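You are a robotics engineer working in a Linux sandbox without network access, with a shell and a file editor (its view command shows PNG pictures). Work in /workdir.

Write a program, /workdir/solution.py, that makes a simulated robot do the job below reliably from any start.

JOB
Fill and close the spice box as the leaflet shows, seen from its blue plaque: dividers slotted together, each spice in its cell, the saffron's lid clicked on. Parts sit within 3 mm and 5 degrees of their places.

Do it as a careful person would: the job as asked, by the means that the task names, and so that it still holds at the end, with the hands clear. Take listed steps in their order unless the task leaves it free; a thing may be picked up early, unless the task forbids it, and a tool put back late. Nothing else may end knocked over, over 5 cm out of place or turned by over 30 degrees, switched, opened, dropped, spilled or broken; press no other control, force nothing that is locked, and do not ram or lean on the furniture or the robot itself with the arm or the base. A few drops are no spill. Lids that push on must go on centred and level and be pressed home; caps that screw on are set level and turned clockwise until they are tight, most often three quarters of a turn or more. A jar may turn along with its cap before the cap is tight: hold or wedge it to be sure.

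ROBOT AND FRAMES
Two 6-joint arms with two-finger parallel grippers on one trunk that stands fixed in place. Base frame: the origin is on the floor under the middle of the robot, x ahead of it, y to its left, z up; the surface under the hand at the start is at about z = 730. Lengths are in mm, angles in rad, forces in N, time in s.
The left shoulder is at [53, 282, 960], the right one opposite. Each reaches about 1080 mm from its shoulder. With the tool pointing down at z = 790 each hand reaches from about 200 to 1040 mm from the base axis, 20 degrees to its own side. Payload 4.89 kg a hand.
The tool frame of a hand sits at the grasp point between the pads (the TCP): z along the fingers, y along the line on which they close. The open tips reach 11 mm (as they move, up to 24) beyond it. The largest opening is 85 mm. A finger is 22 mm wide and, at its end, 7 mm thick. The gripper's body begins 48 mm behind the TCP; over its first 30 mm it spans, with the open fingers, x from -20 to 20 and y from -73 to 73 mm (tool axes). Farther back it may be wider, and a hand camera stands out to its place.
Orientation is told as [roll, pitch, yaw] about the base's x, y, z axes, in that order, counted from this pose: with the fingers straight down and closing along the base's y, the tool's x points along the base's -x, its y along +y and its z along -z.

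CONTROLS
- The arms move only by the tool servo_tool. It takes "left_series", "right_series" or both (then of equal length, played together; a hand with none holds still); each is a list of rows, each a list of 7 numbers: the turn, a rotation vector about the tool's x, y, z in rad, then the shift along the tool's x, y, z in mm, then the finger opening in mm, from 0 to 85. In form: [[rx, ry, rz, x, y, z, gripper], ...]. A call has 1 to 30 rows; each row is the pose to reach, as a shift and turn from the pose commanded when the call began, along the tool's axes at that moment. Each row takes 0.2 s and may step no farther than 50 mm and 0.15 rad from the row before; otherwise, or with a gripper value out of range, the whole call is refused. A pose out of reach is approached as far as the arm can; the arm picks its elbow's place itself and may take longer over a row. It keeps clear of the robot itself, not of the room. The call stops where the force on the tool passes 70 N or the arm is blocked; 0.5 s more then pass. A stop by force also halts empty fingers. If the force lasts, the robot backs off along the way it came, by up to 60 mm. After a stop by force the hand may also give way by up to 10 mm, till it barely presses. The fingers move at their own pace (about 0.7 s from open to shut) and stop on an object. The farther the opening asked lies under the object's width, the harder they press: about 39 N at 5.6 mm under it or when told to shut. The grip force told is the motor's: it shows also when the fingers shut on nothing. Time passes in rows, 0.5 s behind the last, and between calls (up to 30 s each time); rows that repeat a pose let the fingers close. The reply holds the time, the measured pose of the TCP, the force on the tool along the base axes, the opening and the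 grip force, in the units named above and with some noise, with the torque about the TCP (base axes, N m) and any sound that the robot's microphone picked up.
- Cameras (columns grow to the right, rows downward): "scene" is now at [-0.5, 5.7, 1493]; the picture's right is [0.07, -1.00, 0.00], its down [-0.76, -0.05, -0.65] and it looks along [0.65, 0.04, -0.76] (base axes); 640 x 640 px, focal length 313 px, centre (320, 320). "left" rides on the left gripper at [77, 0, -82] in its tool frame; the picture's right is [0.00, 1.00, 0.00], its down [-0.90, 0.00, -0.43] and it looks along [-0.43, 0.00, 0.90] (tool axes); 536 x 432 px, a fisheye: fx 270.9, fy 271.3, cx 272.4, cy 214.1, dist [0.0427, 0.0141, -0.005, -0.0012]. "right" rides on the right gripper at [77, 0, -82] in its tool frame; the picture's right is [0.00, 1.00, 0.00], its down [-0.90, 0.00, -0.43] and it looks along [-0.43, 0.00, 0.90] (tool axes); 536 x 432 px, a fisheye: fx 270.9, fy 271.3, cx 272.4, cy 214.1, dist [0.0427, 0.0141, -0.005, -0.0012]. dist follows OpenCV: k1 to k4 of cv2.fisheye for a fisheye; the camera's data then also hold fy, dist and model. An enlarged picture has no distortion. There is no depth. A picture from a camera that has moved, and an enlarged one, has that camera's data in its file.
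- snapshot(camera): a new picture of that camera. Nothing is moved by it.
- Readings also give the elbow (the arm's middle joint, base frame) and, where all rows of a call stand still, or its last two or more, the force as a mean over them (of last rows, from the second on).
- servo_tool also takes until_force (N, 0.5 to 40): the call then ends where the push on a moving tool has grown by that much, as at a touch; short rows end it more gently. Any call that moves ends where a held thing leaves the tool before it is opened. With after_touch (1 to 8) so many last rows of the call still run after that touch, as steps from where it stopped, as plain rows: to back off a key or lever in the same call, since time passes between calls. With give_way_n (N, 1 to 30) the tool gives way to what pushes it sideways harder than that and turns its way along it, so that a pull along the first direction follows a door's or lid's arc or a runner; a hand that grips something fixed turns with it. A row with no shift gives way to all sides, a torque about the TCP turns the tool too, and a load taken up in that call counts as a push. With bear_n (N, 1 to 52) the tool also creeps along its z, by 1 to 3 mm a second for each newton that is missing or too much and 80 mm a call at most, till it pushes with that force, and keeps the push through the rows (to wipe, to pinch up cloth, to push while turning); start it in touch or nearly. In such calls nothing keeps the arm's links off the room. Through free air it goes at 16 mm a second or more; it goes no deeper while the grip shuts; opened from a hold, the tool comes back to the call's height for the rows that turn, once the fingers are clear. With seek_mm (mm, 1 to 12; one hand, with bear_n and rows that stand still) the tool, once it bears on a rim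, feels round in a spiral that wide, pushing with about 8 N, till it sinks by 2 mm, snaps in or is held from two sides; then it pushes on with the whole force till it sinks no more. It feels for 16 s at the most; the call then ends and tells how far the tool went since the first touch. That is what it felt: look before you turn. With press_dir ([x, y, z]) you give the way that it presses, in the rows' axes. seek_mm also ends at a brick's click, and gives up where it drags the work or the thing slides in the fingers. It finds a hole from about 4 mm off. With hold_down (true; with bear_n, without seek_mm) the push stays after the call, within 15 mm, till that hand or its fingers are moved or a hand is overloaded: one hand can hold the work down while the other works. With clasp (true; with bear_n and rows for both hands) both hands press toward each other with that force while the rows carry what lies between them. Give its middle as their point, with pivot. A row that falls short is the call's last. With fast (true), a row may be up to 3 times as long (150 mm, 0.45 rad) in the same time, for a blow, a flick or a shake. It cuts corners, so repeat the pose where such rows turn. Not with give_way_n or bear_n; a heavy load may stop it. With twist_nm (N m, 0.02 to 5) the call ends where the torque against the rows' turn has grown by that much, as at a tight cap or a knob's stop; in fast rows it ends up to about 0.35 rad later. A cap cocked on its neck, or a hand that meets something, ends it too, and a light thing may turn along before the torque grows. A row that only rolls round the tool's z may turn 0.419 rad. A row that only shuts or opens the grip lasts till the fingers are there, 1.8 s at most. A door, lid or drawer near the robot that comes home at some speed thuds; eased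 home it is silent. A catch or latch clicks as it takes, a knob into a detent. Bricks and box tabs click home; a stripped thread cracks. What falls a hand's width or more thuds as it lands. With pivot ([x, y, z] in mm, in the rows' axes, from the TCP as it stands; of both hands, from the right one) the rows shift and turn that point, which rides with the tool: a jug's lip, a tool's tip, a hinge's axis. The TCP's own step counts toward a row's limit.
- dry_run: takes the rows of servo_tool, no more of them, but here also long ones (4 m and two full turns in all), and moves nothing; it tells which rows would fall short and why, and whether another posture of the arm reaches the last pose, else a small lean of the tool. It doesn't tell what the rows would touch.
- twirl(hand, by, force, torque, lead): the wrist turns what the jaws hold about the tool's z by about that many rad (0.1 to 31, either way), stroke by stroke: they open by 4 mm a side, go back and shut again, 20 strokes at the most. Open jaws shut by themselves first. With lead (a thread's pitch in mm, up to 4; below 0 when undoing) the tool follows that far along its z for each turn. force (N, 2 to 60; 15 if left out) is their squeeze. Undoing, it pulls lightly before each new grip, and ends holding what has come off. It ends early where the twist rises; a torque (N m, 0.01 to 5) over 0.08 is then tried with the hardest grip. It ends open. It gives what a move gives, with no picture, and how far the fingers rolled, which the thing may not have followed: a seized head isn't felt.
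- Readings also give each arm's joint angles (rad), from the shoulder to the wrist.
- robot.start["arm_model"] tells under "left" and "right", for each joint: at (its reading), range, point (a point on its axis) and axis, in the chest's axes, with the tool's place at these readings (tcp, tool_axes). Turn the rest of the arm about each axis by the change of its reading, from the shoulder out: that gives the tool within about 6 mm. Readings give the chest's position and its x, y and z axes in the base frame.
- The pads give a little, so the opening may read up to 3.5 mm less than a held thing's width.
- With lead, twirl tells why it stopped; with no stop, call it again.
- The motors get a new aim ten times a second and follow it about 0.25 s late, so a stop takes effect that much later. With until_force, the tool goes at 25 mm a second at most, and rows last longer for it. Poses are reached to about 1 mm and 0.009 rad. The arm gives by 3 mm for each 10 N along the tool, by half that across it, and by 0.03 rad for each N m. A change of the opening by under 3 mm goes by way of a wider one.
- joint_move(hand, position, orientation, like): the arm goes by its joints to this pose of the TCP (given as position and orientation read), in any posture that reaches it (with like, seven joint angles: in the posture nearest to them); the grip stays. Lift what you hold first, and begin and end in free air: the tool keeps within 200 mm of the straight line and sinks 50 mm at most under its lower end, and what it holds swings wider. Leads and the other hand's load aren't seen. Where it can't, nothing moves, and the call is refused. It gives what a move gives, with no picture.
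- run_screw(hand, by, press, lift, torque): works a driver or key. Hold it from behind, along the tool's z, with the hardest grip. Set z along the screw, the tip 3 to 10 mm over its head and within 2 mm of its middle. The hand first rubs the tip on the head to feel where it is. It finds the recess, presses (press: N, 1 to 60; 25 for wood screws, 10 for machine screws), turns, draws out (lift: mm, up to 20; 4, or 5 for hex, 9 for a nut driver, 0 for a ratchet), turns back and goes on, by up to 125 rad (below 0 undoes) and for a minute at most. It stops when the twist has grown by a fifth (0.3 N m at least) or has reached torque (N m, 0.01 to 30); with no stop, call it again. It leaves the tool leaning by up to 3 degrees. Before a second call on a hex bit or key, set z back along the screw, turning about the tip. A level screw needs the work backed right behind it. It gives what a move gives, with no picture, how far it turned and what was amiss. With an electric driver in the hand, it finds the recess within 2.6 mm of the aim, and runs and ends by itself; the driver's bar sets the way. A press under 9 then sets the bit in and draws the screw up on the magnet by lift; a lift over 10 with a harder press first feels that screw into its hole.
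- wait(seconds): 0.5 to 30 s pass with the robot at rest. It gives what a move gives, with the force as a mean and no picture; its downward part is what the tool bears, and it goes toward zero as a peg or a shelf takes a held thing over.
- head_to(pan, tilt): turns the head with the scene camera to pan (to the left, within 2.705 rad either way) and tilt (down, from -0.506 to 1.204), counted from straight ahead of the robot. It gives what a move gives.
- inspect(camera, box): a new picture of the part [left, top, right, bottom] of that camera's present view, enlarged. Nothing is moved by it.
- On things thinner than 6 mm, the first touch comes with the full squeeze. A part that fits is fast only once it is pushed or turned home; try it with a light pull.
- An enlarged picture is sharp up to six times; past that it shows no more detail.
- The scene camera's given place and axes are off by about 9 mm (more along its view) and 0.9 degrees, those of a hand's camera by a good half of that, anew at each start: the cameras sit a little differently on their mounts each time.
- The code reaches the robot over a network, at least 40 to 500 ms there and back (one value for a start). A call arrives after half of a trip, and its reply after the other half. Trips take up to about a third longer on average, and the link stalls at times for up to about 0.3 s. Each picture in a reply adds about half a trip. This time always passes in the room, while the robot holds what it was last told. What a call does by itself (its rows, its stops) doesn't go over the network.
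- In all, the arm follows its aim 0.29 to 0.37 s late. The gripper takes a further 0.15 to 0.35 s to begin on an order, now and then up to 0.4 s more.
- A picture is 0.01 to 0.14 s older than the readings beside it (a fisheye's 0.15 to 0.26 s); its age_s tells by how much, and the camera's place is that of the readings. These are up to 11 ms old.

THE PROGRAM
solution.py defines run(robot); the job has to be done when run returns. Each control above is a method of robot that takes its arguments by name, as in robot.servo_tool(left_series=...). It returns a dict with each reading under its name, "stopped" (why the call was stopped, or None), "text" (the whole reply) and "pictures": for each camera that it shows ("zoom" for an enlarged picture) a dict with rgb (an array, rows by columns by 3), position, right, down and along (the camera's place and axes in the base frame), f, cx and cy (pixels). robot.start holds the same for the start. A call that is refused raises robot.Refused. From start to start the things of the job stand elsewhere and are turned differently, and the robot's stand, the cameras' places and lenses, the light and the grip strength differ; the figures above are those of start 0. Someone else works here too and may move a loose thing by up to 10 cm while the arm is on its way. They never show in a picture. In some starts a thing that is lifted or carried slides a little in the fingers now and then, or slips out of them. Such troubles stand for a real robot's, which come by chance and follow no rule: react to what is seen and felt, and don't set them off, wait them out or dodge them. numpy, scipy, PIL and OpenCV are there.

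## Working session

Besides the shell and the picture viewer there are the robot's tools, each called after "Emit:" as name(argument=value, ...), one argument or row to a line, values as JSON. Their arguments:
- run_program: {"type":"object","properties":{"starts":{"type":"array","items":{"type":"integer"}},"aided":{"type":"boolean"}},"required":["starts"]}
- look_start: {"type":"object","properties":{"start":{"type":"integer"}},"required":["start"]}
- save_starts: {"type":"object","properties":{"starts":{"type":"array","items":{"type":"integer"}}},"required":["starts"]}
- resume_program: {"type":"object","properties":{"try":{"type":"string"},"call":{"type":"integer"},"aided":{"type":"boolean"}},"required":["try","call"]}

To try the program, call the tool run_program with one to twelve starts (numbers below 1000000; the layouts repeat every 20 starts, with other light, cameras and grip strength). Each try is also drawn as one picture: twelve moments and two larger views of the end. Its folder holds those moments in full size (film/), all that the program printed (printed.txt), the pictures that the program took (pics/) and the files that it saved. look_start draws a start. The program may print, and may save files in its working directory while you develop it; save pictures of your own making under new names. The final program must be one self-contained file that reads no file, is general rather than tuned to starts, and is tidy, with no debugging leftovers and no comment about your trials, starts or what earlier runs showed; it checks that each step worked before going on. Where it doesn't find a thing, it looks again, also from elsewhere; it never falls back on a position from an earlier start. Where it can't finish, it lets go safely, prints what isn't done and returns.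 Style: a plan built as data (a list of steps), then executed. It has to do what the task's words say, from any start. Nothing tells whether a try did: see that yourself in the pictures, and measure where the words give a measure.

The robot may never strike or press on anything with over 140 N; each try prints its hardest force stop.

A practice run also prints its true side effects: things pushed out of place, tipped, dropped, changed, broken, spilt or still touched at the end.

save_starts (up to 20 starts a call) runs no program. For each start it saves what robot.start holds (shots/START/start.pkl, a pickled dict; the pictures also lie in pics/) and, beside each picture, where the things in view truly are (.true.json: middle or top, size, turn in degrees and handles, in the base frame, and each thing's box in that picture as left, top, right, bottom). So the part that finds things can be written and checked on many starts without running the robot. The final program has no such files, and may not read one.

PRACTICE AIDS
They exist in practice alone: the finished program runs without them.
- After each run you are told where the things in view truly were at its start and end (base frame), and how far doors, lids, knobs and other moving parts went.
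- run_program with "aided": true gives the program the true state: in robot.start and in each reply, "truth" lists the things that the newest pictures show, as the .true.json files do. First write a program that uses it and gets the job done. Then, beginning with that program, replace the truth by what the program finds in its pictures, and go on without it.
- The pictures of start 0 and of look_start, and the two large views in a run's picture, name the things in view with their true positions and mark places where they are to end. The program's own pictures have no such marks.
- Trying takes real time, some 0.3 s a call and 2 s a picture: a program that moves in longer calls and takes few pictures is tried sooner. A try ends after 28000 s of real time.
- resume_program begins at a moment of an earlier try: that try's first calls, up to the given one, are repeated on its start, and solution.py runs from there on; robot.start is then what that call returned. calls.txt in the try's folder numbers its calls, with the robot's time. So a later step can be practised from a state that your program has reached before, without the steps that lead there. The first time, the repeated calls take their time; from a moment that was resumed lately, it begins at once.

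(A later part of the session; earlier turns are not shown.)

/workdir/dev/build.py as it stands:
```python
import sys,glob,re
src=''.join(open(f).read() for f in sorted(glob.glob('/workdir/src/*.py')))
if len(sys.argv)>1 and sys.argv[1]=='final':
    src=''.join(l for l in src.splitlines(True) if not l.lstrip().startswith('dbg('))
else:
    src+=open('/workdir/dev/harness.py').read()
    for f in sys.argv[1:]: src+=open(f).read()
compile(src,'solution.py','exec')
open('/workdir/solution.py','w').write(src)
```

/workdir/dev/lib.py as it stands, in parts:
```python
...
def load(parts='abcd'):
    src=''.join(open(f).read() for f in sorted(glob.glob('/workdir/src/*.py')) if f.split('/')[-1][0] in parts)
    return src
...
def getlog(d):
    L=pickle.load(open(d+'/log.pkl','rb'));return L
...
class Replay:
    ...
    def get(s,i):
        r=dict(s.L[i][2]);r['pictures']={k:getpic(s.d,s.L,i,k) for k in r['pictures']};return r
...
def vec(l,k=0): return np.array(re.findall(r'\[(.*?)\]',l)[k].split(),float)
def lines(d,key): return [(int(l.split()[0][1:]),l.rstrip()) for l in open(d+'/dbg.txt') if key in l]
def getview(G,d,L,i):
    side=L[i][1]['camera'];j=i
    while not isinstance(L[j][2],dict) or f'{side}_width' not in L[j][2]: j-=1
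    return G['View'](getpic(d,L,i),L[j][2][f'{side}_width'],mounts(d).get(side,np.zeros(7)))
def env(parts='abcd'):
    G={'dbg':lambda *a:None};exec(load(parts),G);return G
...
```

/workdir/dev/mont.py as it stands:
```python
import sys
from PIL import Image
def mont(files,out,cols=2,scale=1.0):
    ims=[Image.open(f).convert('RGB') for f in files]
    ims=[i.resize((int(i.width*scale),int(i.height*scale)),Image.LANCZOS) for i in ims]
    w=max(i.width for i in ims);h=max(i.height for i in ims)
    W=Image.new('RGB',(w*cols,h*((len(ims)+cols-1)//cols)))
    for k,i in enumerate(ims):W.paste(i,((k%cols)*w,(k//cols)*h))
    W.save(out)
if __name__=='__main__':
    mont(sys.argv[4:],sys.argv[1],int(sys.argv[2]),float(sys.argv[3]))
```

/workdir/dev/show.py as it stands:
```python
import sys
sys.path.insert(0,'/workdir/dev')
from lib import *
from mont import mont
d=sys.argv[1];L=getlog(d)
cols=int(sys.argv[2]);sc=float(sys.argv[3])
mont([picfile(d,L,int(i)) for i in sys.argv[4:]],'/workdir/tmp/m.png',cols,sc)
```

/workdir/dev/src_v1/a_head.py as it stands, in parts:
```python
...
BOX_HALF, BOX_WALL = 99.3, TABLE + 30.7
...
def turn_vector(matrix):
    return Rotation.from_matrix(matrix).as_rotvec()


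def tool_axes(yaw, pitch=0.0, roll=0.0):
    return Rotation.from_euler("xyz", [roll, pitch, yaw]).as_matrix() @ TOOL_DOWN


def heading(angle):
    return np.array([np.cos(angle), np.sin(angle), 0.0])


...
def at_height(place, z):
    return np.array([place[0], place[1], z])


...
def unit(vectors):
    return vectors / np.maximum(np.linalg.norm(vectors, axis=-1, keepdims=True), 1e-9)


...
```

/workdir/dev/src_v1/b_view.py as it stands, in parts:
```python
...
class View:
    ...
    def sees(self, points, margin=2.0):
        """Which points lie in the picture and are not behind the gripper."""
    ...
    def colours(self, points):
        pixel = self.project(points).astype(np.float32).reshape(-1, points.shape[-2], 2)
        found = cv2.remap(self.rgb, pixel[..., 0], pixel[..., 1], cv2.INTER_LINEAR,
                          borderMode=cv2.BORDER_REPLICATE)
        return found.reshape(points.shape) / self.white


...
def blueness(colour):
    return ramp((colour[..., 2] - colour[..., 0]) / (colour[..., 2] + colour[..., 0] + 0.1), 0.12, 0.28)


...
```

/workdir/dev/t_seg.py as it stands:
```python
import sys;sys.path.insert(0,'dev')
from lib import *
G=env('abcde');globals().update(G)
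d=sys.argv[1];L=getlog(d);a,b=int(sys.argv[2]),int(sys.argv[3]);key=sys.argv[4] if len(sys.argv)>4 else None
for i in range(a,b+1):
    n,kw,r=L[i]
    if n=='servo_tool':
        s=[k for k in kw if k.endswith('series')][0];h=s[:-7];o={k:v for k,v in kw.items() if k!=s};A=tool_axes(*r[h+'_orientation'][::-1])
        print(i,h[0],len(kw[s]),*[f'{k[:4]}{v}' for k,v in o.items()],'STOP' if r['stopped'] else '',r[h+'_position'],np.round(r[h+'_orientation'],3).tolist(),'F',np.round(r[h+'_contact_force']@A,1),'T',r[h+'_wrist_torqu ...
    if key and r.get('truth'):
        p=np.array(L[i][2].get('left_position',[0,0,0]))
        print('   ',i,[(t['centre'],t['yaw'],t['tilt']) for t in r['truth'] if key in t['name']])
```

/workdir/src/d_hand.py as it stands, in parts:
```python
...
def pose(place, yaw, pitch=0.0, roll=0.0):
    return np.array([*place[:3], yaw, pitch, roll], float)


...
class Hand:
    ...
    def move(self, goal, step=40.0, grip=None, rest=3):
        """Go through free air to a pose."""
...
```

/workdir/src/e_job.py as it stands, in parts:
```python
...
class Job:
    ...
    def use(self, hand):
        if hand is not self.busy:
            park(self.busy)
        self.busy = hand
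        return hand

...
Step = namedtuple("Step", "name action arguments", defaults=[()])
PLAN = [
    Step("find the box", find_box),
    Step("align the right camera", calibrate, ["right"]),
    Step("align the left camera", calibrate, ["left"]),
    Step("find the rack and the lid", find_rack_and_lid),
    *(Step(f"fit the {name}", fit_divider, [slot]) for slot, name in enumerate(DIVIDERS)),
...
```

```bash
cd /workdir && sed -n '/^#78 regrip/,/^#86/p;/^#118 regrip/,$p' runs/019_start23/dbg.txt | cut -c1-220; python3 dev/t_seg.py runs/019_start23 79 80 | cut -c1-200; python3 - <<'EOF'
import sys;sys.path.insert(0,'/workdir/dev')
from lib import *
L=getlog('/workdir/runs/019_start23')
for i in (79,80,81,82,83): print(i,L[i][2]['text'] if isinstance(L[i][2],dict) else (L[i][2],np.array(L[i][1]['left_series'])[:3]))
EOF
```

```text
#78 regrip far dark divider [441.69 226.32 749.96] [-0.790 0.307 0.531] [429.72 231.00 768.16 1.201 0.0023 -0.506] 24.06 False 0.00 True
#79    play left 9 {} None [375.11 255.03 866.92 1.206 -0.0020 -0.441] -0.20 0.01 24.60 
#80    play left 17 {'until_force': 4} None [377.11 253.93 862.52 1.206 0.0040 -0.454] 0.40 -0.03 24.60 
#81 TROUBLE row 1 steps farther than a row can; nothing moved
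#82    play left 5 {} None [378.11 254.03 862.42 1.206 0.0040 -0.454] 0.00 -0.01 35.60 
#83    play left 4 {} None [376.11 254.03 864.32 1.206 0.0040 -0.454] 0.10 -0.00 35.60 
#84    play left 3 {} None [376.21 254.03 864.32 1.206 0.0040 -0.454] 1.00 -0.03 35.60 
#84 STEP fit the far dark divider 2
#85    play left 15 {} None [636.31 -27.47 916.62 -0.0030 0.154 0.0040] 0.00 -0.01 85.00 
#86    square [573.24 -26.71 -0.0339] 1.00 58
#118 regrip far dark divider [441.78 226.30 749.66] [-0.786 0.307 0.537] [429.90 230.98 767.94 1.201 0.0039 -0.502] 24.00 False 0.00 True
#119    play left 9 {} None [372.63 255.11 864.31 1.197 -0.0020 -0.431] -0.10 0.00 24.40 
#120    play left 4 {} None [372.63 255.61 864.01 1.197 -0.0020 -0.433] -0.50 0.01 24.40 
#120 TROUBLE the left hand did not get to its place (None)
#121    play left 5 {} None [372.73 255.51 864.11 1.197 0.0070 -0.435] -0.10 -0.02 35.20 
#122    play left 3 {} None [360.93 259.21 890.61 1.197 0.0070 -0.436] 0.60 0.01 35.20 
#123    play left 6 {} None [360.53 258.91 980.11 1.197 0.0070 -0.435] 0.50 -0.03 35.20 
#124    play left 15 {} None [469.33 471.11 1059.81 0.0050 -0.0030 -0.0030] -0.70 -0.01 85.20 
CPU 227
79 l 9  [376.2, 255.2, 866.0] [-0.441, -0.002, 1.206] F [-0.6  0.2  0.1] T [0.01 0.01 0.01] 24.6  0
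80 l 17 unti4  [378.2, 254.1, 861.6] [-0.454, 0.004, 1.206] F [-0.6 -0.6 -0.2] T [-0.03 -0.03 -0.01] 24.6  0
79 clock: 233.0
left_position: [376.2, 255.2, 866.0]
left_orientation: [-0.441, -0.002, 1.206]
left_contact_force: [0.1, 0.6, -0.2]
left_wrist_torque: [-0.01, -0.01, -0.01]
left_width: 24.6
left_gripper_force: 0.0
left_joint angles: [-0.026, -0.199, 0.0, 2.78, 2.993, 1.408, 1.213]
left_elbow: [-23.9, 411.5, 1377.7]
left hand out of reach, approached as far as the arm can: row 6 (row 6: the arm would meet the robot's body; short by 8.0 mm and 0.07 rad)
right_position: [470.5, -449.2, 1058.5]
right_orientation: [0.0, -0.003, 0.002]
right_contact_force: [-0.5, 0.8, -0.2]
right_wrist_torque: [0.01, -0.01, -0.04]
right_width: 85.4
right_gripper_force: 0.1
right_joint angles: [-0.403, -0.23, 0.0, 1.988, 1.761, 1.569, -0.405]
right_elbow: [-25.0, -377.2, 1375.1]
left joints allow a turn about the tool's z of: [4.189, -1.745]
chest position: [-0.1, 0.1, 960.0]
chest axes: [[1.0, 0.0, 0.0], [0.0, 1.0, 0.0], [0.0, 0.0, 1.0]]
head pan, tilt: [-0.066, 0.995]
80 clock: 234.4
left_position: [378.2, 254.1, 861.6]
left_orientation: [-0.454, 0.004, 1.206]
left_contact_force: [0.6, 0.4, 0.4]
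left_wrist_torque: [0.03, 0.02, 0.02]
left_width: 24.6
left_gripper_force: 0.1
left_joint angles: [-0.031, -0.162, 0.0, 2.789, 3.047, 1.398, 1.213]
left_elbow: [-7.6, 410.0, 1382.0]
left hand out of reach, approached as far as the arm can: row 2 (row 2: the arm would meet the robot's body; short by 3.0 mm and 0.0 rad)
right_position: [470.5, -449.2, 1058.5]
right_orientation: [0.0, -0.003, 0.002]
right_contact_force: [-0.5, 1.2, 0.7]
right_wrist_torque: [0.01, -0.05, -0.03]
right_width: 85.4
right_gripper_force: 0.0
right_joint angles: [-0.403, -0.23, 0.0, 1.988, 1.761, 1.569, -0.405]
right_elbow: [-25.0, -377.2, 1375.1]
left joints allow a turn about the tool's z of: [4.189, -1.745]
chest position: [-0.1, 0.1, 960.0]
chest axes: [[1.0, 0.0, 0.0], [0.0, 1.0, 0.0], [0.0, 0.0, 1.0]]
head pan, tilt: [-0.066, 0.995]
81 ('row 1 steps farther than a row can; nothing moved', array([[ 0.05,  0.  ,  0.01,  2.24, -8.33, 74.99, 24.06],
       [ 0.05,  0.  ,  0.01,  2.24, -8.33, 74.99, 24.06]]))
82 clock: 237.0
left_position: [379.2, 254.2, 861.5]
left_orientation: [-0.454, 0.004, 1.206]
left_contact_force: [0.6, -0.4, 0.0]
left_mean force: [-0.08, -0.09, 0.0]
left_wrist_torque: [0.0, 0.0, 0.03]
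left_width: 35.6
left_gripper_force: 0.1
left_joint angles: [-0.031, -0.159, 0.0, 2.787, 3.049, 1.398, 1.213]
left_elbow: [-8.5, 411.8, 1379.3]
right_position: [470.5, -449.2, 1058.5]
right_orientation: [0.0, -0.003, 0.002]
right_contact_force: [-0.4, -0.2, -0.1]
right_mean force: [0.15, 0.12, 0.03]
right_wrist_torque: [-0.01, 0.0, -0.01]
right_width: 85.4
right_gripper_force: 0.0
right_joint angles: [-0.403, -0.23, 0.0, 1.988, 1.761, 1.569, -0.405]
right_elbow: [-25.0, -377.2, 1375.1]
left joints allow a turn about the tool's z of: [4.189, -1.745]
chest position: [-0.1, 0.1, 960.0]
chest axes: [[1.0, 0.0, 0.0], [0.0, 1.0, 0.0], [0.0, 0.0, 1.0]]
head pan, tilt: [-0.066, 0.995]
83 clock: 238.1
left_position: [377.2, 254.2, 863.4]
left_orientation: [-0.454, 0.004, 1.206]
left_contact_force: [-0.1, -0.2, 0.1]
left_wrist_torque: [0.01, 0.01, -0.01]
left_width: 35.6
left_gripper_force: 0.1
left_joint angles: [-0.031, -0.178, 0.0, 2.789, 3.032, 1.398, 1.211]
left_elbow: [-16.4, 409.4, 1379.1]
left hand out of reach, approached as far as the arm can: row 1 (row 1: the arm would meet the robot's body; short by 5.0 mm and 0.0 rad)
right_position: [470.5, -449.2, 1058.5]
right_orientation: [0.0, -0.003, 0.002]
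right_contact_force: [0.3, 0.3, 0.2]
right_wrist_torque: [0.03, 0.02, -0.01]
right_width: 85.4
right_gripper_force: 0.1
right_joint angles: [-0.403, -0.23, 0.0, 1.988, 1.761, 1.569, -0.405]
right_elbow: [-25.0, -377.2, 1375.1]
left joints allow a turn about the tool's z of: [4.189, 0.0]
chest position: [-0.2, 0.1, 960.0]
chest axes: [[1.0, 0.0, 0.0001], [0.0, 1.0, 0.0], [-0.0001, 0.0, 1.0]]
head pan, tilt: [-0.066, 0.995]
```

```bash
cd /workdir && python3 dev/t_seg.py runs/019_start25 76 108 dark | grep -v "^    \(8[4-9]\|9[0-6]\)" | cut -c1-190; sed -n '/^#137 search/,/^#143/p' runs/019_start40/dbg.txt | cut -c1-200
```

```text
    76 [([569.0, 350.0, 735.0], -77.0, 100), ([620.0, 373.0, 750.0], -76.0, 0)]
77 l 9  [543.6, 343.6, 863.6] [0.209, 0.01, -1.344] F [0.4 0.3 0.6] T [-0.03 -0.02  0.03] 36.1  0
    77 [([569.0, 350.0, 735.0], -77.0, 100), ([620.0, 373.0, 750.0], -76.0, 0)]
78 l 16 unti4  [559.1, 347.6, 790.7] [0.209, 0.01, -1.344] F [-0.8  0.7  0. ] T [-0.02  0.01  0.03] 36.1  0
    78 [([569.0, 350.0, 735.0], -77.0, 100), ([620.0, 373.0, 750.0], -76.0, 0)]
79 l 2  [559.1, 347.6, 790.8] [0.209, 0.01, -1.344] F [-0.5  0.5 -0.2] T [0.05 0.01 0.  ] 36.1  0
    79 [([569.0, 350.0, 735.0], -77.0, 100), ([620.0, 373.0, 750.0], -76.0, 0)]
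80 l 18 unti2 STOP [566.2, 349.0, 757.2] [0.208, 0.01, -1.344] F [-0.3  0.2 -0.4] T [-0.03 -0.01  0.02] 36.1  0
    80 [([569.0, 350.0, 735.0], -77.0, 100), ([620.0, 373.0, 750.0], -76.0, 0)]
81 l 2  [566.3, 348.8, 758.3] [0.209, 0.01, -1.344] F [0.2 0.4 0.1] T [-0.01  0.01 -0.02] 36.1  0
    81 [([569.0, 350.0, 735.0], -77.0, 100), ([620.0, 373.0, 750.0], -76.0, 0)]
82 l 5  [566.2, 348.9, 759.0] [0.209, 0.008, -1.344] F [ 0.2  0.2 -2.3] T [ 0.01 -0.03  0.  ] 0.0  30
    82 [([567.0, 350.0, 732.0], -76.0, 90), ([621.0, 373.0, 750.0], -76.0, 0)]
83 l 5  [566.1, 348.7, 760.1] [0.209, 0.007, -1.344] F [-0.5  1.1 -7. ] T [ 0.01 -0.06 -0.01] 11.1  0
    83 [([564.0, 349.0, 732.0], -76.0, 90), ([621.0, 373.0, 750.0], -76.0, 0)]
84 l 4  [560.2, 347.9, 787.5] [0.209, 0.009, -1.344] F [ 0.3 -0.5  0.1] T [0.02 0.01 0.01] 10.9  0
85 l 6  [559.5, 347.7, 879.0] [0.209, 0.009, -1.344] F [0.8 0.1 0.1] T [ 0.02  0.03 -0.  ] 10.9  0
86 l 16  [653.0, 115.0, 916.3] [0.0, 0.15, -0.005] F [ 0.3 -0.8 -0.3] T [ 0.01 -0.01  0.02] 85.0  0
88 l 16  [444.1, 313.7, 897.3] [-0.002, 0.0, -1.344] F [-0.5  0.5 -0.2] T [-0.02 -0.   -0.02] 85.0  0
90 l 8  [521.7, 267.3, 882.6] [-0.002, 0.203, -1.342] F [-0.1 -0.5 -0.3] T [0.02 0.   0.  ] 85.0  0
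92 l 8  [564.3, 371.7, 897.4] [0.0, 0.002, -1.344] F [-0.   0.1  0.2] T [ 0.   -0.02  0.  ] 85.0  0
94 l 8  [648.5, 296.2, 882.5] [-0.001, 0.204, -1.342] F [ 0.4 -0.9 -1.1] T [ 0.05  0.02 -0.05] 85.0  0
96 l 8  [697.7, 371.3, 896.9] [-0.001, 0.005, -1.344] F [-0.1  0.6 -0. ] T [0.02 0.   0.  ] 85.0  0
    97 [([563.0, 349.0, 732.0], -76.0, 90), ([621.0, 373.0, 750.0], -76.0, 0)]
98 l 9  [562.7, 357.7, 862.6] [-0.009, 0.005, -1.335] F [-0.7 -0.7  1.2] T [ 0.   -0.01  0.  ] 40.6  0
    98 [([563.0, 349.0, 732.0], -76.0, 90), ([621.0, 373.0, 750.0], -76.0, 0)]
99 l 16 unti4  [562.4, 358.4, 788.2] [-0.011, 0.005, -1.335] F [-0.3  0.5 -1. ] T [0.   0.03 0.02] 40.6  0
    99 [([563.0, 349.0, 732.0], -76.0, 90), ([621.0, 373.0, 750.0], -76.0, 0)]
100 l 2  [562.4, 358.4, 788.2] [-0.009, 0.005, -1.335] F [-0.  -0.3 -0.2] T [-0.02  0.03  0.02] 40.6  0
    100 [([563.0, 349.0, 732.0], -76.0, 90), ([621.0, 373.0, 750.0], -76.0, 0)]
101 l 18 unti2 STOP [561.1, 358.0, 752.6] [-0.009, 0.005, -1.335] F [-0.9 -0.2 -1.1] T [ 0.01  0.01 -0.  ] 40.6  0
    101 [([563.0, 349.0, 732.0], -76.0, 90), ([621.0, 373.0, 750.0], -76.0, 0)]
102 l 2  [561.1, 358.0, 753.6] [-0.009, 0.005, -1.335] F [-1.1  0.1 -0.6] T [-0.01  0.01 -0.  ] 40.6  0
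    102 [([563.0, 349.0, 732.0], -76.0, 90), ([621.0, 373.0, 750.0], -76.0, 0)]
103 l 5  [561.1, 358.0, 753.8] [-0.009, 0.005, -1.333] F [-0.4  0.9 -0.9] T [ 0.   -0.01 -0.03] 29.8  38
    103 [([563.0, 349.0, 733.0], -76.0, 90), ([621.0, 373.0, 750.0], -76.0, 0)]
104 l 4  [561.9, 358.0, 783.9] [-0.009, 0.005, -1.335] F [ 0.7 -0.1  0.5] T [-0.02  0.01 -0.01] 29.8  38
    104 [([564.0, 349.0, 763.0], -76.0, 90), ([621.0, 373.0, 750.0], -76.0, 0)]
105 l 7  [561.8, 358.0, 843.6] [-0.011, 0.005, -1.335] F [ 1.2 -1.5 -0.4] T [ 0.01  0.02 -0.02] 29.8  38
    105 [([564.0, 349.0, 822.0], -76.0, 90), ([621.0, 373.0, 750.0], -76.0, 0)]
106 l 6  [562.0, 358.0, 918.6] [-0.009, 0.005, -1.335] F [ 0.6 -0.   1.3] T [-0.02  0.01 -0.01] 29.8  38
    106 [([564.0, 349.0, 897.0], -76.0, 90), ([621.0, 373.0, 750.0], -76.0, 0)]
107 l 20 STOP [497.2, 0.2, 919.0] [-0.787, 0.005, 0.342] F [-0.7 -0.7 -0.8] T [ 0.03 -0.01  0.01] 0.1 thud 25
    107 [([561.0, -100.0, 733.0], 16.0, 90), ([621.0, 373.0, 750.0], -76.0, 0)]
108 l 5  [497.2, 0.2, 918.9] [-0.787, 0.005, 0.34] F [-0.5  0.9  0.2] T [-0.01  0.02  0.04] 10.6  0
    108 [([561.0, -100.0, 732.0], 16.0, 90), ([621.0, 373.0, 750.0], -76.0, 0)]
#137 search [605.13 173.54 755.86 0.0005] 0.38 [628.42 171.18 746.99]
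#137    slots [0.0002 0.0000]
#138    play left 16 {} None [268.61 394.38 881.59 -1.084 -0.0020 0.0020] 0.30 0.01 84.70 
#139    play left 7 {} None [268.61 394.38 881.79 -1.084 -0.0020 0.0000] 0.70 -0.02 84.70 
#139 TROUBLE the left hand did not get to its place (None)
#140    play left 5 {} None [268.61 394.38 881.79 -1.084 -0.0020 0.0000] 0.40 -0.02 84.70 
#141    play left 4 {} None [269.51 395.58 900.99 -1.084 -0.0020 0.0000] 0.00 0.00 84.70 
#142    play left 2 {} None [269.51 395.58 900.99 -1.084 -0.0020 0.0000] 0.20 0.02 84.70 
#142 STEP fit the far dark divider 2
#143    play left 19 {} None [683.41 68.08 918.79 0.0000 0.150 -0.0020] -0.70 -0.02 84.70 
```

```bash
cd /workdir && for s in 31 48 28 49 27; do echo == $s; grep -E "DROP|regrip|TROUBLE|CRASH|push" runs/019_start$s/dbg.txt | cut -c1-200; done; python3 - <<'EOF'
import sys;sys.path.insert(0,'/workdir/dev')
from lib import *
L=getlog('/workdir/runs/019_start40')
print([l for l in L[138][2]['text'].split('\n') if l.startswith('left')][-5:])
EOF
grep -l dry_run dev/*.py; grep -h "dry_run" runs/*/calls.txt | head -3; head -24 runs/019_start26/dbg.txt | tail -8 | cut -c1-200
```

```text
== 31
#51 TROUBLE the part slipped out of the fingers
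#66 push [488.13 236.59 755.70] [494.52 255.54 755.70]
#86 regrip far dark divider [529.25 350.13 748.04] [0.947 -0.319 -0.0376] [559.42 438.17 762.24 1.247 0.0044 0.0377] 40.00 True -93.00 False
#127 regrip far dark divider [556.19 50.93 783.00] [-0.0072 -0.0071 1.000] [556.08 50.82 798.96 -0.997 0.0020 0.0099] 15.00 False 0.00 True
#137 TROUBLE the part slipped out of the fingers
#161 regrip far dark divider [586.56 61.53 769.56] [0.189 -0.0377 0.981] [589.57 60.93 785.22 0.108 0.185 0.0579] 15.00 False 0.00 True
#194 DROP near dark divider 0.54
#194 TROUBLE lost
#219 regrip near dark divider [572.19 245.97 765.66] [0.654 0.112 0.748] [577.44 239.30 782.34 1.436 0.260 0.343] 23.11 False 10.00 True
#226 TROUBLE the fingers shut to 10 mm, not 5 mm
#241 regrip near dark divider [570.95 246.53 767.11] [0.408 0.204 0.890] [573.89 252.19 788.98 1.481 0.263 -0.0000] 21.40 False 0.00 True
#247 TROUBLE the fingers shut to 10 mm, not 5 mm
#266 regrip near dark divider [570.26 246.91 768.11] [0.0469 0.254 0.966] [569.18 243.23 792.95 1.501 0.259 0.0292] 12.00 False 10.00 True
#293 TROUBLE the left pale divider is not to be seen
#307 regrip left pale divider [549.04 319.78 751.63] [-0.149 0.0120 0.989] [546.66 319.97 767.41 1.473 -0.0027 -0.150] 15.00 False 0.00 True
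#336 TROUBLE the right pale divider is not to be seen
#350 regrip right pale divider [580.84 315.23 751.18] [0.0035 0.0013 1.000] [580.89 315.25 767.14 1.471 0.0016 0.0034] 15.00 False 0.00 True
== 48
#52 DROP far dark divider 0.13
#52 TROUBLE lost
#77 regrip far dark divider [530.18 353.20 758.01] [0.579 -0.430 0.693] [535.15 349.82 783.04 0.919 0.0129 0.0000] 23.08 False 0.00 False
#83 TROUBLE the fingers shut to 11 mm, not 5 mm
#98 push [589.55 441.30 783.70] [577.41 425.40 783.70]
#118 regrip far dark divider [521.95 342.70 751.42] [-0.0209 0.0121 1.000] [467.91 273.15 774.10 0.917 -0.0031 -0.0240] 15.00 False 88.00 False
#147 regrip far dark divider [677.90 78.15 783.49] [-0.0022 -0.0070 1.000] [677.87 78.04 799.45 -0.793 0.0035 0.0064] 15.00 False 0.00 True
#183 DROP near dark divider 0.96
#183 TROUBLE lost
#238 regrip near dark divider [703.79 134.03 770.16] [-0.0090 -0.186 0.982] [703.64 131.06 785.84 1.516 -0.188 0.0012] 15.00 False 0.00 True
#275 DROP left pale divider 0.62
#275 TROUBLE lost
#300 regrip left pale divider [632.01 244.45 733.69] [0.157 -0.987 -0.0228] [586.63 236.77 754.25 0.157 -0.0011 0.0228] 40.00 True 46.00 False
#343 regrip left pale divider [679.99 76.55 783.57] [0.0012 0.0007 1.000] [680.00 76.56 799.53 -0.786 0.0003 -0.0014] 15.00 False 0.00 True
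#380 DROP right pale divider 0.44
#380 TROUBLE lost
#405 regrip right pale divider [630.25 242.23 733.47] [0.369 -0.929 -0.0203] [673.09 258.81 754.24 0.378 -0.0033 0.0203] 40.00 True -46.00 False
#447 regrip right pale divider [679.63 75.51 783.55] [0.0010 0.0040 1.000] [679.64 75.57 799.51 -0.782 -0.0021 -0.0036] 15.00 False 0.00 True
== 28
#53 DROP far dark divider 0.29
#53 TROUBLE lost
#138 regrip far dark divider [550.26 331.63 748.29] [0.481 -0.358 0.800] [501.82 251.80 769.66 0.928 0.0030 0.322] 20.27 False 93.00 False
#165 regrip far dark divider [680.24 79.23 784.04] [-0.0143 0.0023 1.000] [680.01 79.26 800.00 -0.784 -0.0117 0.0084] 15.00 False 0.00 True
#202 DROP near dark divider 0.83
#202 TROUBLE lost
#217 regrip near dark divider [682.32 170.70 761.20] [0.979 -0.202 -0.0275] [682.02 167.32 775.42 1.361 -0.233 0.0282] 40.00 True 0.00 False
#240 TROUBLE the part slipped out of the fingers
#266 regrip near dark divider [504.99 22.30 733.31] [-0.294 -0.954 0.0578] [505.36 23.43 753.89 -0.299 0.0008 -0.0578] 40.00 True 0.00 False
#272 TROUBLE the hand met something on its way down
#291 regrip near dark divider [504.97 21.64 733.02] [-0.294 -0.956 -0.0112] [495.45 24.33 753.70 -0.298 0.0057 0.0112] 40.00 True 10.00 False
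#339 regrip near dark divider [679.67 78.07 783.78] [-0.0025 0.0096 1.000] [679.63 78.22 799.74 -0.789 -0.0086 -0.0050] 15.00 False 0.00 True
#378 DROP left pale divider 0.83
#378 TROUBLE lost
#393 regrip left pale divider [681.95 179.30 783.79] [-0.0006 -0.0035 1.000] [681.94 179.24 799.75 0.239 -0.0014 0.0033] 15.00 False 0.00 True
#430 DROP right pale divider 0.78
#430 TROUBLE lost
#445 regrip right pale divider [686.45 159.04 771.57] [0.230 -0.973 0.0054] [659.06 152.65 785.94 0.232 -0.0089 -0.0054] 40.00 True 28.00 False
#489 regrip right pale divider [679.16 79.03 783.64] [0.0108 0.0127 1.000] [679.33 79.23 799.60 -0.770 -0.0011 -0.0167] 15.00 False 0.00 True
== 49
#51 DROP far dark divider 0.72
#51 TROUBLE lost
#66 regrip far dark divider [548.47 122.58 764.56] [-0.751 -0.632 -0.190] [567.22 98.16 771.62 -0.823 0.247 0.197] 40.00 True -28.00 False
#106 regrip far dark divider [550.43 12.18 783.56] [-0.0054 -0.0095 1.000] [550.34 12.03 799.52 -0.689 0.0019 0.0108] 15.00 False 0.00 True
#142 DROP near dark divider 0.35
#142 TROUBLE lost
#167 regrip near dark divider [499.85 236.55 748.71] [-0.888 -0.456 -0.0599] [527.57 180.75 761.99 -1.096 0.0212 0.0599] 40.00 True -62.00 False
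#209 regrip near dark divider [548.73 10.70 783.70] [-0.0046 -0.0036 1.000] [548.66 10.65 799.66 -0.682 -0.0013 0.0057] 15.00 False 0.00 True
#218 TROUBLE the part slipped out of the fingers
#243 regrip near dark divider [578.07 43.69 756.97] [0.239 0.971 0.0130] [580.55 42.89 771.36 -0.239 0.179 0.0132] 40.00 True 0.00 False
#286 regrip near dark divider [551.25 8.96 783.79] [-0.0009 -0.0135 1.000] [558.93 2.367 799.67 -0.692 0.0080 0.0110] 15.00 False -10.00 True
#320 DROP left pale divider 0.03
#320 TROUBLE lost
#345 regrip left pale divider [526.54 299.94 751.77] [0.0066 0.0017 1.000] [526.65 299.97 767.73 -1.530 -0.0014 -0.0067] 15.00 False 0.00 True
#378 DROP right pale divider 0.04
#378 TROUBLE lost
#403 regrip right pale divider [547.46 294.28 748.95] [-1.000 -0.0086 -0.0105] [547.31 294.33 763.57 -1.562 -0.0032 0.0105] 40.00 True 0.00 False
#445 regrip right pale divider [549.93 9.70 783.81] [0.0079 0.0141 1.000] [550.06 9.93 799.77 -0.691 -0.0029 -0.0159] 15.00 False 0.00 True
== 27
#52 DROP far dark divider 0.11
#52 TROUBLE lost
#77 push [531.81 140.91 755.70] [528.80 165.73 755.70]
#96 push [509.23 350.95 771.70] [511.64 331.09 771.70]
#115 regrip far dark divider [524.22 230.54 748.04] [0.992 0.124 0.0126] [534.29 148.16 762.74 -1.447 -0.0009 0.0126] 40.00 True -83.00 False
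#159 regrip far dark divider [627.24 -4.94 783.50] [-0.0009 -0.0096 1.000] [627.23 -5.10 799.46 -0.768 0.0060 0.0075] 15.00 False 0.00 True
#194 DROP near dark divider 0.97
#194 TROUBLE lost
#219 regrip near dark divider [648.89 67.61 771.87] [0.0117 -0.211 0.977] [649.08 64.24 787.47 -1.519 0.213 -0.0006] 15.00 False 0.00 True
#256 DROP left pale divider 0.67
#256 TROUBLE lost
#281 regrip left pale divider [616.93 157.84 763.01] [-0.591 -0.776 0.219] [653.97 137.36 790.39 -0.613 -0.165 -0.224] 40.00 True -46.00 False
#323 regrip left pale divider [627.13 -4.54 783.36] [0.0080 0.0050 1.000] [627.26 -4.46 799.32 -0.750 0.0025 -0.0091] 15.00 False 0.00 True
#351 TROUBLE the right pale divider is not to be seen
#365 regrip right pale divider [607.99 265.56 751.22] [0.153 0.0208 0.988] [610.43 265.89 766.99 -1.426 0.0014 -0.155] 15.00 False 0.00 True
['left_gripper_force: 0.1', 'left_joint angles: [-0.574, -0.81, 0.0, 2.719, 1.911, 1.569, -1.658]', 'left_elbow: [-194.2, 248.1, 1253.1]', "left hand out of reach, approached as far as the arm can: row 11 (row 11: the arm would meet the robot's body; short by 20.0 mm and 0.052 rad)", "left joints allow a turn about the tool's z of: [1.396, -1.047]"]
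#20 TROUBLE the blue plaque is not to be seen
#21    play right 5 {} None [435.87 146.05 888.56 -1.447 0.302 -0.0020] 0.80 -0.00 85.30 
#22    play right 4 {} None [438.17 137.55 917.26 -1.449 0.302 -0.0020] 0.50 0.05 85.30 
#22 STEP align the right camera 1
#23    play right 17 {} None [439.27 264.85 1034.76 0.0000 0.202 0.0030] 0.40 0.02 85.30 
#24    find_square False [430.00 192.00 760.70] 0.80
#25    play right 9 {} None [479.81 192.98 920.73 0.0000 0.302 -0.0020] -0.80 -0.00 85.30 
#27    play right 17 {} None [435.79 240.32 889.20 1.449 0.299 0.0000] -0.50 -0.06 85.30 
```

```bash
cd /workdir && head -17 runs/019_start26/dbg.txt | cut -c1-160; grep calibrate runs/019_start26/dbg.txt; python3 dev/show.py runs/019_start26 3 0.7 10 12 14 16 18 20
```

```text
#0 STEP find the box 0
#1    play right 15 {} None [471.10 -448.40 1060.20 0.0000 0.0000 0.0000] -0.20 0.02 85.30 
#2    play left 11 {} None [513.00 120.40 1036.10 0.0000 0.171 0.0020] -0.20 0.00 85.30 
#4    play left 10 {} None [710.20 120.82 1042.03 0.0000 0.0800 0.0020] -0.20 0.03 85.30 
#5    find_square False [430.00 195.00 760.70] 0.90
#5 STEP align the right camera 0
#6    play left 16 {} None [468.90 469.85 1061.09 -0.0020 -0.0020 0.0000] 0.10 0.01 85.30 
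#7    play right 22 {} None [480.30 194.30 918.30 -0.0020 0.299 0.0020] 0.30 -0.04 85.30 
#9    play right 17 {} None [436.14 243.57 890.94 1.447 0.297 0.0020] -0.30 -0.01 85.30 
#11    play right 12 {} None [488.60 244.97 979.04 0.702 0.0020 0.0020] -0.10 -0.01 85.30 
#13    play right 11 {} None [435.43 195.80 946.36 0.0000 -0.197 0.0020] 0.50 -0.00 85.30 
#15    play right 8 {} None [479.75 160.75 859.38 -0.597 0.203 -0.0020] 0.40 0.03 85.30 
#16    play right 4 {} None [480.65 160.85 854.48 -0.595 0.203 -0.0020] -0.10 0.03 85.30 
#18    play right 1 {} None [480.52 160.85 859.01 -0.595 0.203 -0.0020] -0.10 -0.02 85.30 
#19    play right 12 {} None [435.92 145.95 888.51 -1.447 0.302 -0.0020] -0.10 -0.03 85.30 
#20    find_square None [431.00 190.00 760.70] 0.75
#20 TROUBLE the blue plaque is not to be seen
#38 calibrate right [430.30 191.42 1.627 2.446 1.969 -9.34 0.0033 -0.0010 0.0025 -1.393] (1.00, 0.99, 1.00, 1.00, 1.00, 1.00)
#54 calibrate left [429.98 190.67 1.626 -6.06 4.43 -1.391 0.0046 0.0005 0.0020 0.113] (0.99, 0.98, 1.00, 1.00, 1.00, 0.98)Traceback (most recent call last):
  File "/workdir/dev/show.py", line 7, in <module>
    mont([picfile(d,L,int(i)) for i in sys.argv[4:]],'/workdir/tmp/m.png',cols,sc)
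          ~~~~~~~^^^^^^^^^^^^
  File "/workdir/dev/lib.py", line 12, in picfile
    k=k or list(L[i][2]['pictures'])[0]
           ~~~~~~~~~~~~~~~~~~~~~~~~~^^^
IndexError: list index out of range
```

View /workdir/tmp/m.png

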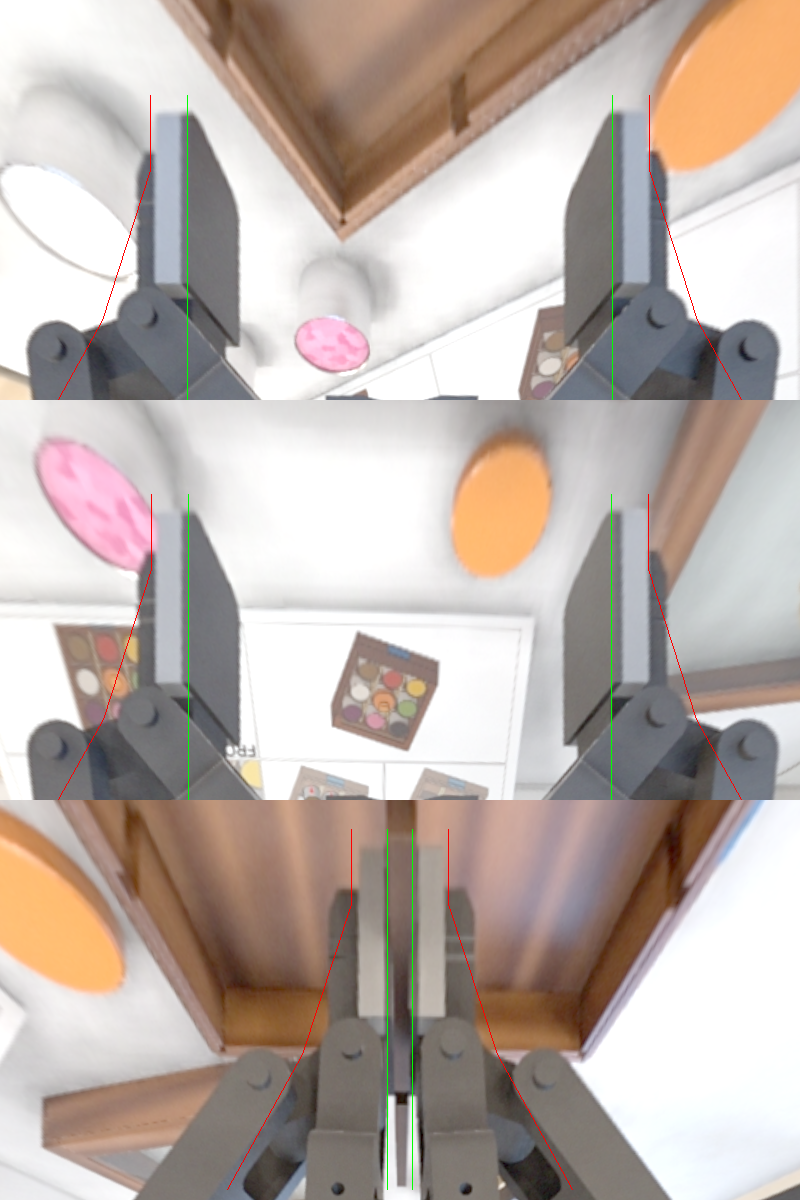

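```bash
cd /workdir && python3 dev/show.py runs/019_start26 3 0.7 8 10 12 14 17 20 && cat > dev/t_plaque.py <<'EOF'
import sys;sys.path.insert(0,'dev')
from lib import *
G=env('abcde');globals().update(G)
def blue(views,box):
    out=[]
    for quarter in range(4):
        ahead, left = heading(box[2] + quarter * np.pi / 2), heading(box[2] + (quarter + 1) * np.pi / 2)
        depth, side = np.meshgrid(np.arange(88.0, 112.0), np.arange(-20.0, 21.0, 4), indexing="ij")
        points = at_height(box, BOX_WALL) - depth[..., None] * ahead + side[..., None] * left
        out.append([(blueness(view.colours(points)) * view.sees(points)).mean(1).sum() for view in views])
    return np.array(out)
for d in sorted(glob.glob('runs/01[569]_*')):
    L=getlog(d)
    for i,l in lines(d,'calibrate'):
        idx=[k for k in range(i+1) if L[k][0]=='snapshot'][-6:]
        b=blue([getview(G,d,L,k) for k in idx],vec(l)[:3])
        print(d[-11:],l.split()[2],b.sum(1),end=' | ')
    print()
EOF
python3 dev/t_plaque.py
```

```text
015_start34 right [23.69  0.    0.    0.  ] | 015_start34 left [22.14  0.    0.    0.  ] | 
015_start35 right [12.38  0.    0.    0.  ] | 015_start35 left [12.9  0.   0.   0. ] | 
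015_start36 right [25.21  0.    0.    0.  ] | 015_start36 left [19.5  0.   0.   0. ] | 
015_start37 right [26.13  0.    0.    0.  ] | 015_start37 left [21.98  0.    0.    0.  ] | 
015_start38 right [7.36 0.   0.   0.  ] | 015_start38 left [2.88 0.   0.   0.  ] | 
015_start39 right [25.66  0.    0.    0.  ] | 015_start39 left [23.96  0.    0.    0.  ] | 
015_start42 right [22.51  0.    0.    0.  ] | 015_start42 left [23.06  0.    0.    0.  ] | 
015_start43 right [24.47  0.    0.    0.  ] | 015_start43 left [22.6  0.   0.   0. ] | 
016_start39 right [25.84  0.    0.    0.  ] | 016_start39 left [23.76  0.    0.    0.  ] | 
016_start40 right [22.61  0.    0.    0.  ] | 016_start40 left [22.38  0.    0.    0.  ] | 
016_start41 right [22.27  0.    0.    0.  ] | 016_start41 left [24.07  0.    0.    0.  ] | 
016_start44 right [17.29  0.    0.    0.  ] | 016_start44 left [24.  0.  0.  0.] | 
016_start45 right [22.12  0.    0.    0.  ] | 016_start45 left [25.06  0.    0.    0.  ] | 
016_start46 right [3.09 0.   0.   0.  ] | 016_start46 left [3.49 0.   0.   0.  ] | 
016_start47 right [24.17  0.    0.    0.  ] | 016_start47 left [23.85  0.    0.    0.  ] | 
016_start48 right [25.7  0.   0.   0. ] | 016_start48 left [21.43  0.    0.    0.  ] | 
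016_start49 right [6.62 0.   0.   0.  ] | 016_start49 left [3.68 0.   0.   0.  ] | 
016_start50 right [17.03  0.    0.    0.  ] | 016_start50 left [12.42  0.    0.    0.  ] | 
016_start51 right [22.23  0.    0.    0.  ] | 016_start51 left [22.15  0.    0.    0.  ] | 
016_start52 right [27.32  0.    0.    0.  ] | 016_start52 left [21.84  0.    0.    0.  ] | 
019_start23 right [21.42  0.    0.    0.  ] | 019_start23 left [23.11  0.    0.    0.  ] | 
019_start25 right [23.14  0.    0.    0.  ] | 019_start25 left [20.6  0.   0.   0. ] | 
019_start26 right [1.71 0.   0.   0.  ] | 019_start26 left [2.89 0.   0.   0.  ] | 
019_start27 right [20.54  0.    0.    0.  ] | 019_start27 left [19.7  0.   0.   0. ] | 
019_start28 right [24.98  0.    0.    0.  ] | 019_start28 left [20.1  0.   0.   0. ] | 
019_start29 right [6.9 0.  0.  0. ] | 019_start29 left [4.73 0.   0.   0.  ] | 
019_start30 right [15.84  0.    0.    0.  ] | 019_start30 left [17.1  0.   0.   0. ] | 
019_start31 right [23.13  0.    0.    0.  ] | 019_start31 left [23.26  0.    0.    0.  ] | 
019_start34 right [23.71  0.    0.    0.  ] | 019_start34 left [21.88  0.    0.    0.  ] | 
019_start40 right [23.13  0.    0.    0.  ] | 019_start40 left [22.61  0.    0.    0.  ] | 
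019_start48 right [26.52  0.    0.    0.  ] | 019_start48 left [21.83  0.    0.    0.  ] | 
019_start49 right [6.6 0.  0.  0. ] | 019_start49 left [3.82 0.   0.   0.  ] | 
```

View /workdir/tmp/m.png

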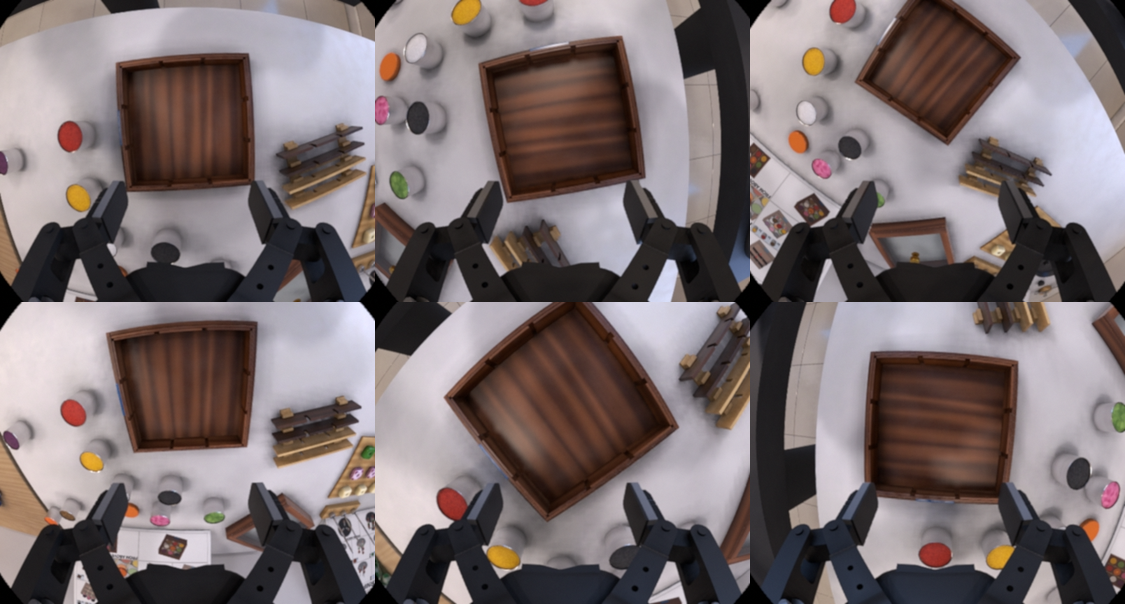

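```bash
cd /workdir && cat > dev/t_plaque2.py <<'EOF'
import sys;sys.path.insert(0,'dev')
from lib import *
G=env('abcde');globals().update(G)
R=[]
for d in sorted(glob.glob('runs/01[56]_*')):
    L=getlog(d);box=vec(lines(d,'calibrate left')[0][1])[:3]
    last=lines(d,'STEP put the sumac')
    end=last[0][0] if last else 60
    for k in range(1,end):
        if L[k][0]!='snapshot': continue
        v=getview(G,d,L,k)
        for q in range(4):
            ahead,left=heading(box[2]+q*np.pi/2),heading(box[2]+(q+1)*np.pi/2)
            P=np.array([[at_height(box,z)-(BOX_HALF+1)*ahead+s*left for s in range(-20,21,4)] for z in (741,745,749,753)])
            if not v.sees(P).all(): continue
            w=unit(v.at-P.mean((0,1)));ang=np.degrees(np.arcsin(-w@ahead))
            if ang>5: R.append((q,ang,np.linalg.norm(v.at-P[0,0]),blueness(v.colours(P)).mean()))
R=np.array(R)
for lo in range(5,60,5):
    m=(R[:,1]>lo)&(R[:,1]<lo+5);a=R[m&(R[:,0]==0),3];b=R[m&(R[:,0]>0),3]
    print(lo,len(a),np.percentile(a,[0,10,50]) if len(a) else '',len(b),b.max() if len(b) else '')
EOF
python3 dev/t_plaque2.py; python3 - <<'EOF'
import json,glob
for s in range(20):
    t=json.load(open(glob.glob(f'/workdir/shots/{s}/pics/*scene*.true.json')[0]))
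    t=t if isinstance(t,list) else t.get('things',t)
    print(s,[(x['centre'][:2],x['yaw']) for x in t if x['name']=='spice box'],end='; ')
EOF
```

```text
5 11 [0.11 0.2  0.48] 31 0.0
10 13 [0.31 0.37 0.7 ] 32 0.0
15 18 [0.16 0.43 0.8 ] 22 0.0
20 12 [0.63 0.66 0.84] 11 0.0
25 5 [0.97 0.98 1.  ] 6 0.0
30 6 [0.71 0.72 0.91] 9 0.0
35 0  5 0.0
40 1 [0.94 0.94 0.94] 3 0.0
45 0  2 0.0
50 0  0 
55 0  0 
0 [([619.0, 70.0], -90.0)]; 1 [([658.0, 77.0], -86.0)]; 2 [([509.0, 26.0], -119.0)]; 3 [([574.0, -27.0], -92.0)]; 4 [([574.0, 117.0], -91.0)]; 5 [([590.0, 115.0], -94.0)]; 6 [([431.0, 189.0], 3.0)]; 7 [([666.0, 37.0], -89.0)]; 8 [([719.0, 120.0], -90.0)]; 9 [([589.0, 59.0], 6.0)]; 10 [([518.0, 79.0], -52.0)]; 11 [([608.0, 84.0], -102.0)]; 12 [([710.0, 137.0], -101.0)]; 13 [([733.0, 181.0], -97.0)]; 14 [([657.0, -8.0], -87.0)]; 15 [([556.0, 87.0], 98.0)]; 16 [([719.0, 70.0], -90.0)]; 17 [([670.0, 197.0], -89.0)]; 18 [([654.0, 127.0], -8.0)]; 19 [([720.0, 52.0], -89.0)]; 
```

```bash
cd /workdir && cat > dev/x_dry.py <<'EOF'


def experiment(job):
    hand = job.use(job.left)
    hand.move(pose((500, 250, 900), 0.5))
    def dry(*poses):
        axes = tool_axes(*hand.ordered[3:])
        rows = [[*turn_vector(axes.T @ tool_axes(*p[3:])), *(p[:3] - hand.ordered[:3]) @ axes, hand.grip] for p in poses]
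        r = hand.robot.dry_run(left_series=np.array(rows).tolist())
        print({k: v for k, v in r.items() if k != 'pictures'})
    dry(pose((600, 200, 860), 1.2), pose((600, 200, 760), 1.2))
    dry(pose((375, 255, 866), 1.2, 0, -0.5), pose((430, 231, 768), 1.2, 0, -0.5))
    dry(pose((250, 394, 881), -1.08))
    dry(pose((1100, 394, 881), -1.08))
    dry(pose((500, 200, 840), -2.79, 0, 0.785))


PLAN[:] = [Step('experiment', experiment)]
EOF
python3 dev/build.py dev/x_dry.py
```

```text
(no output)
```

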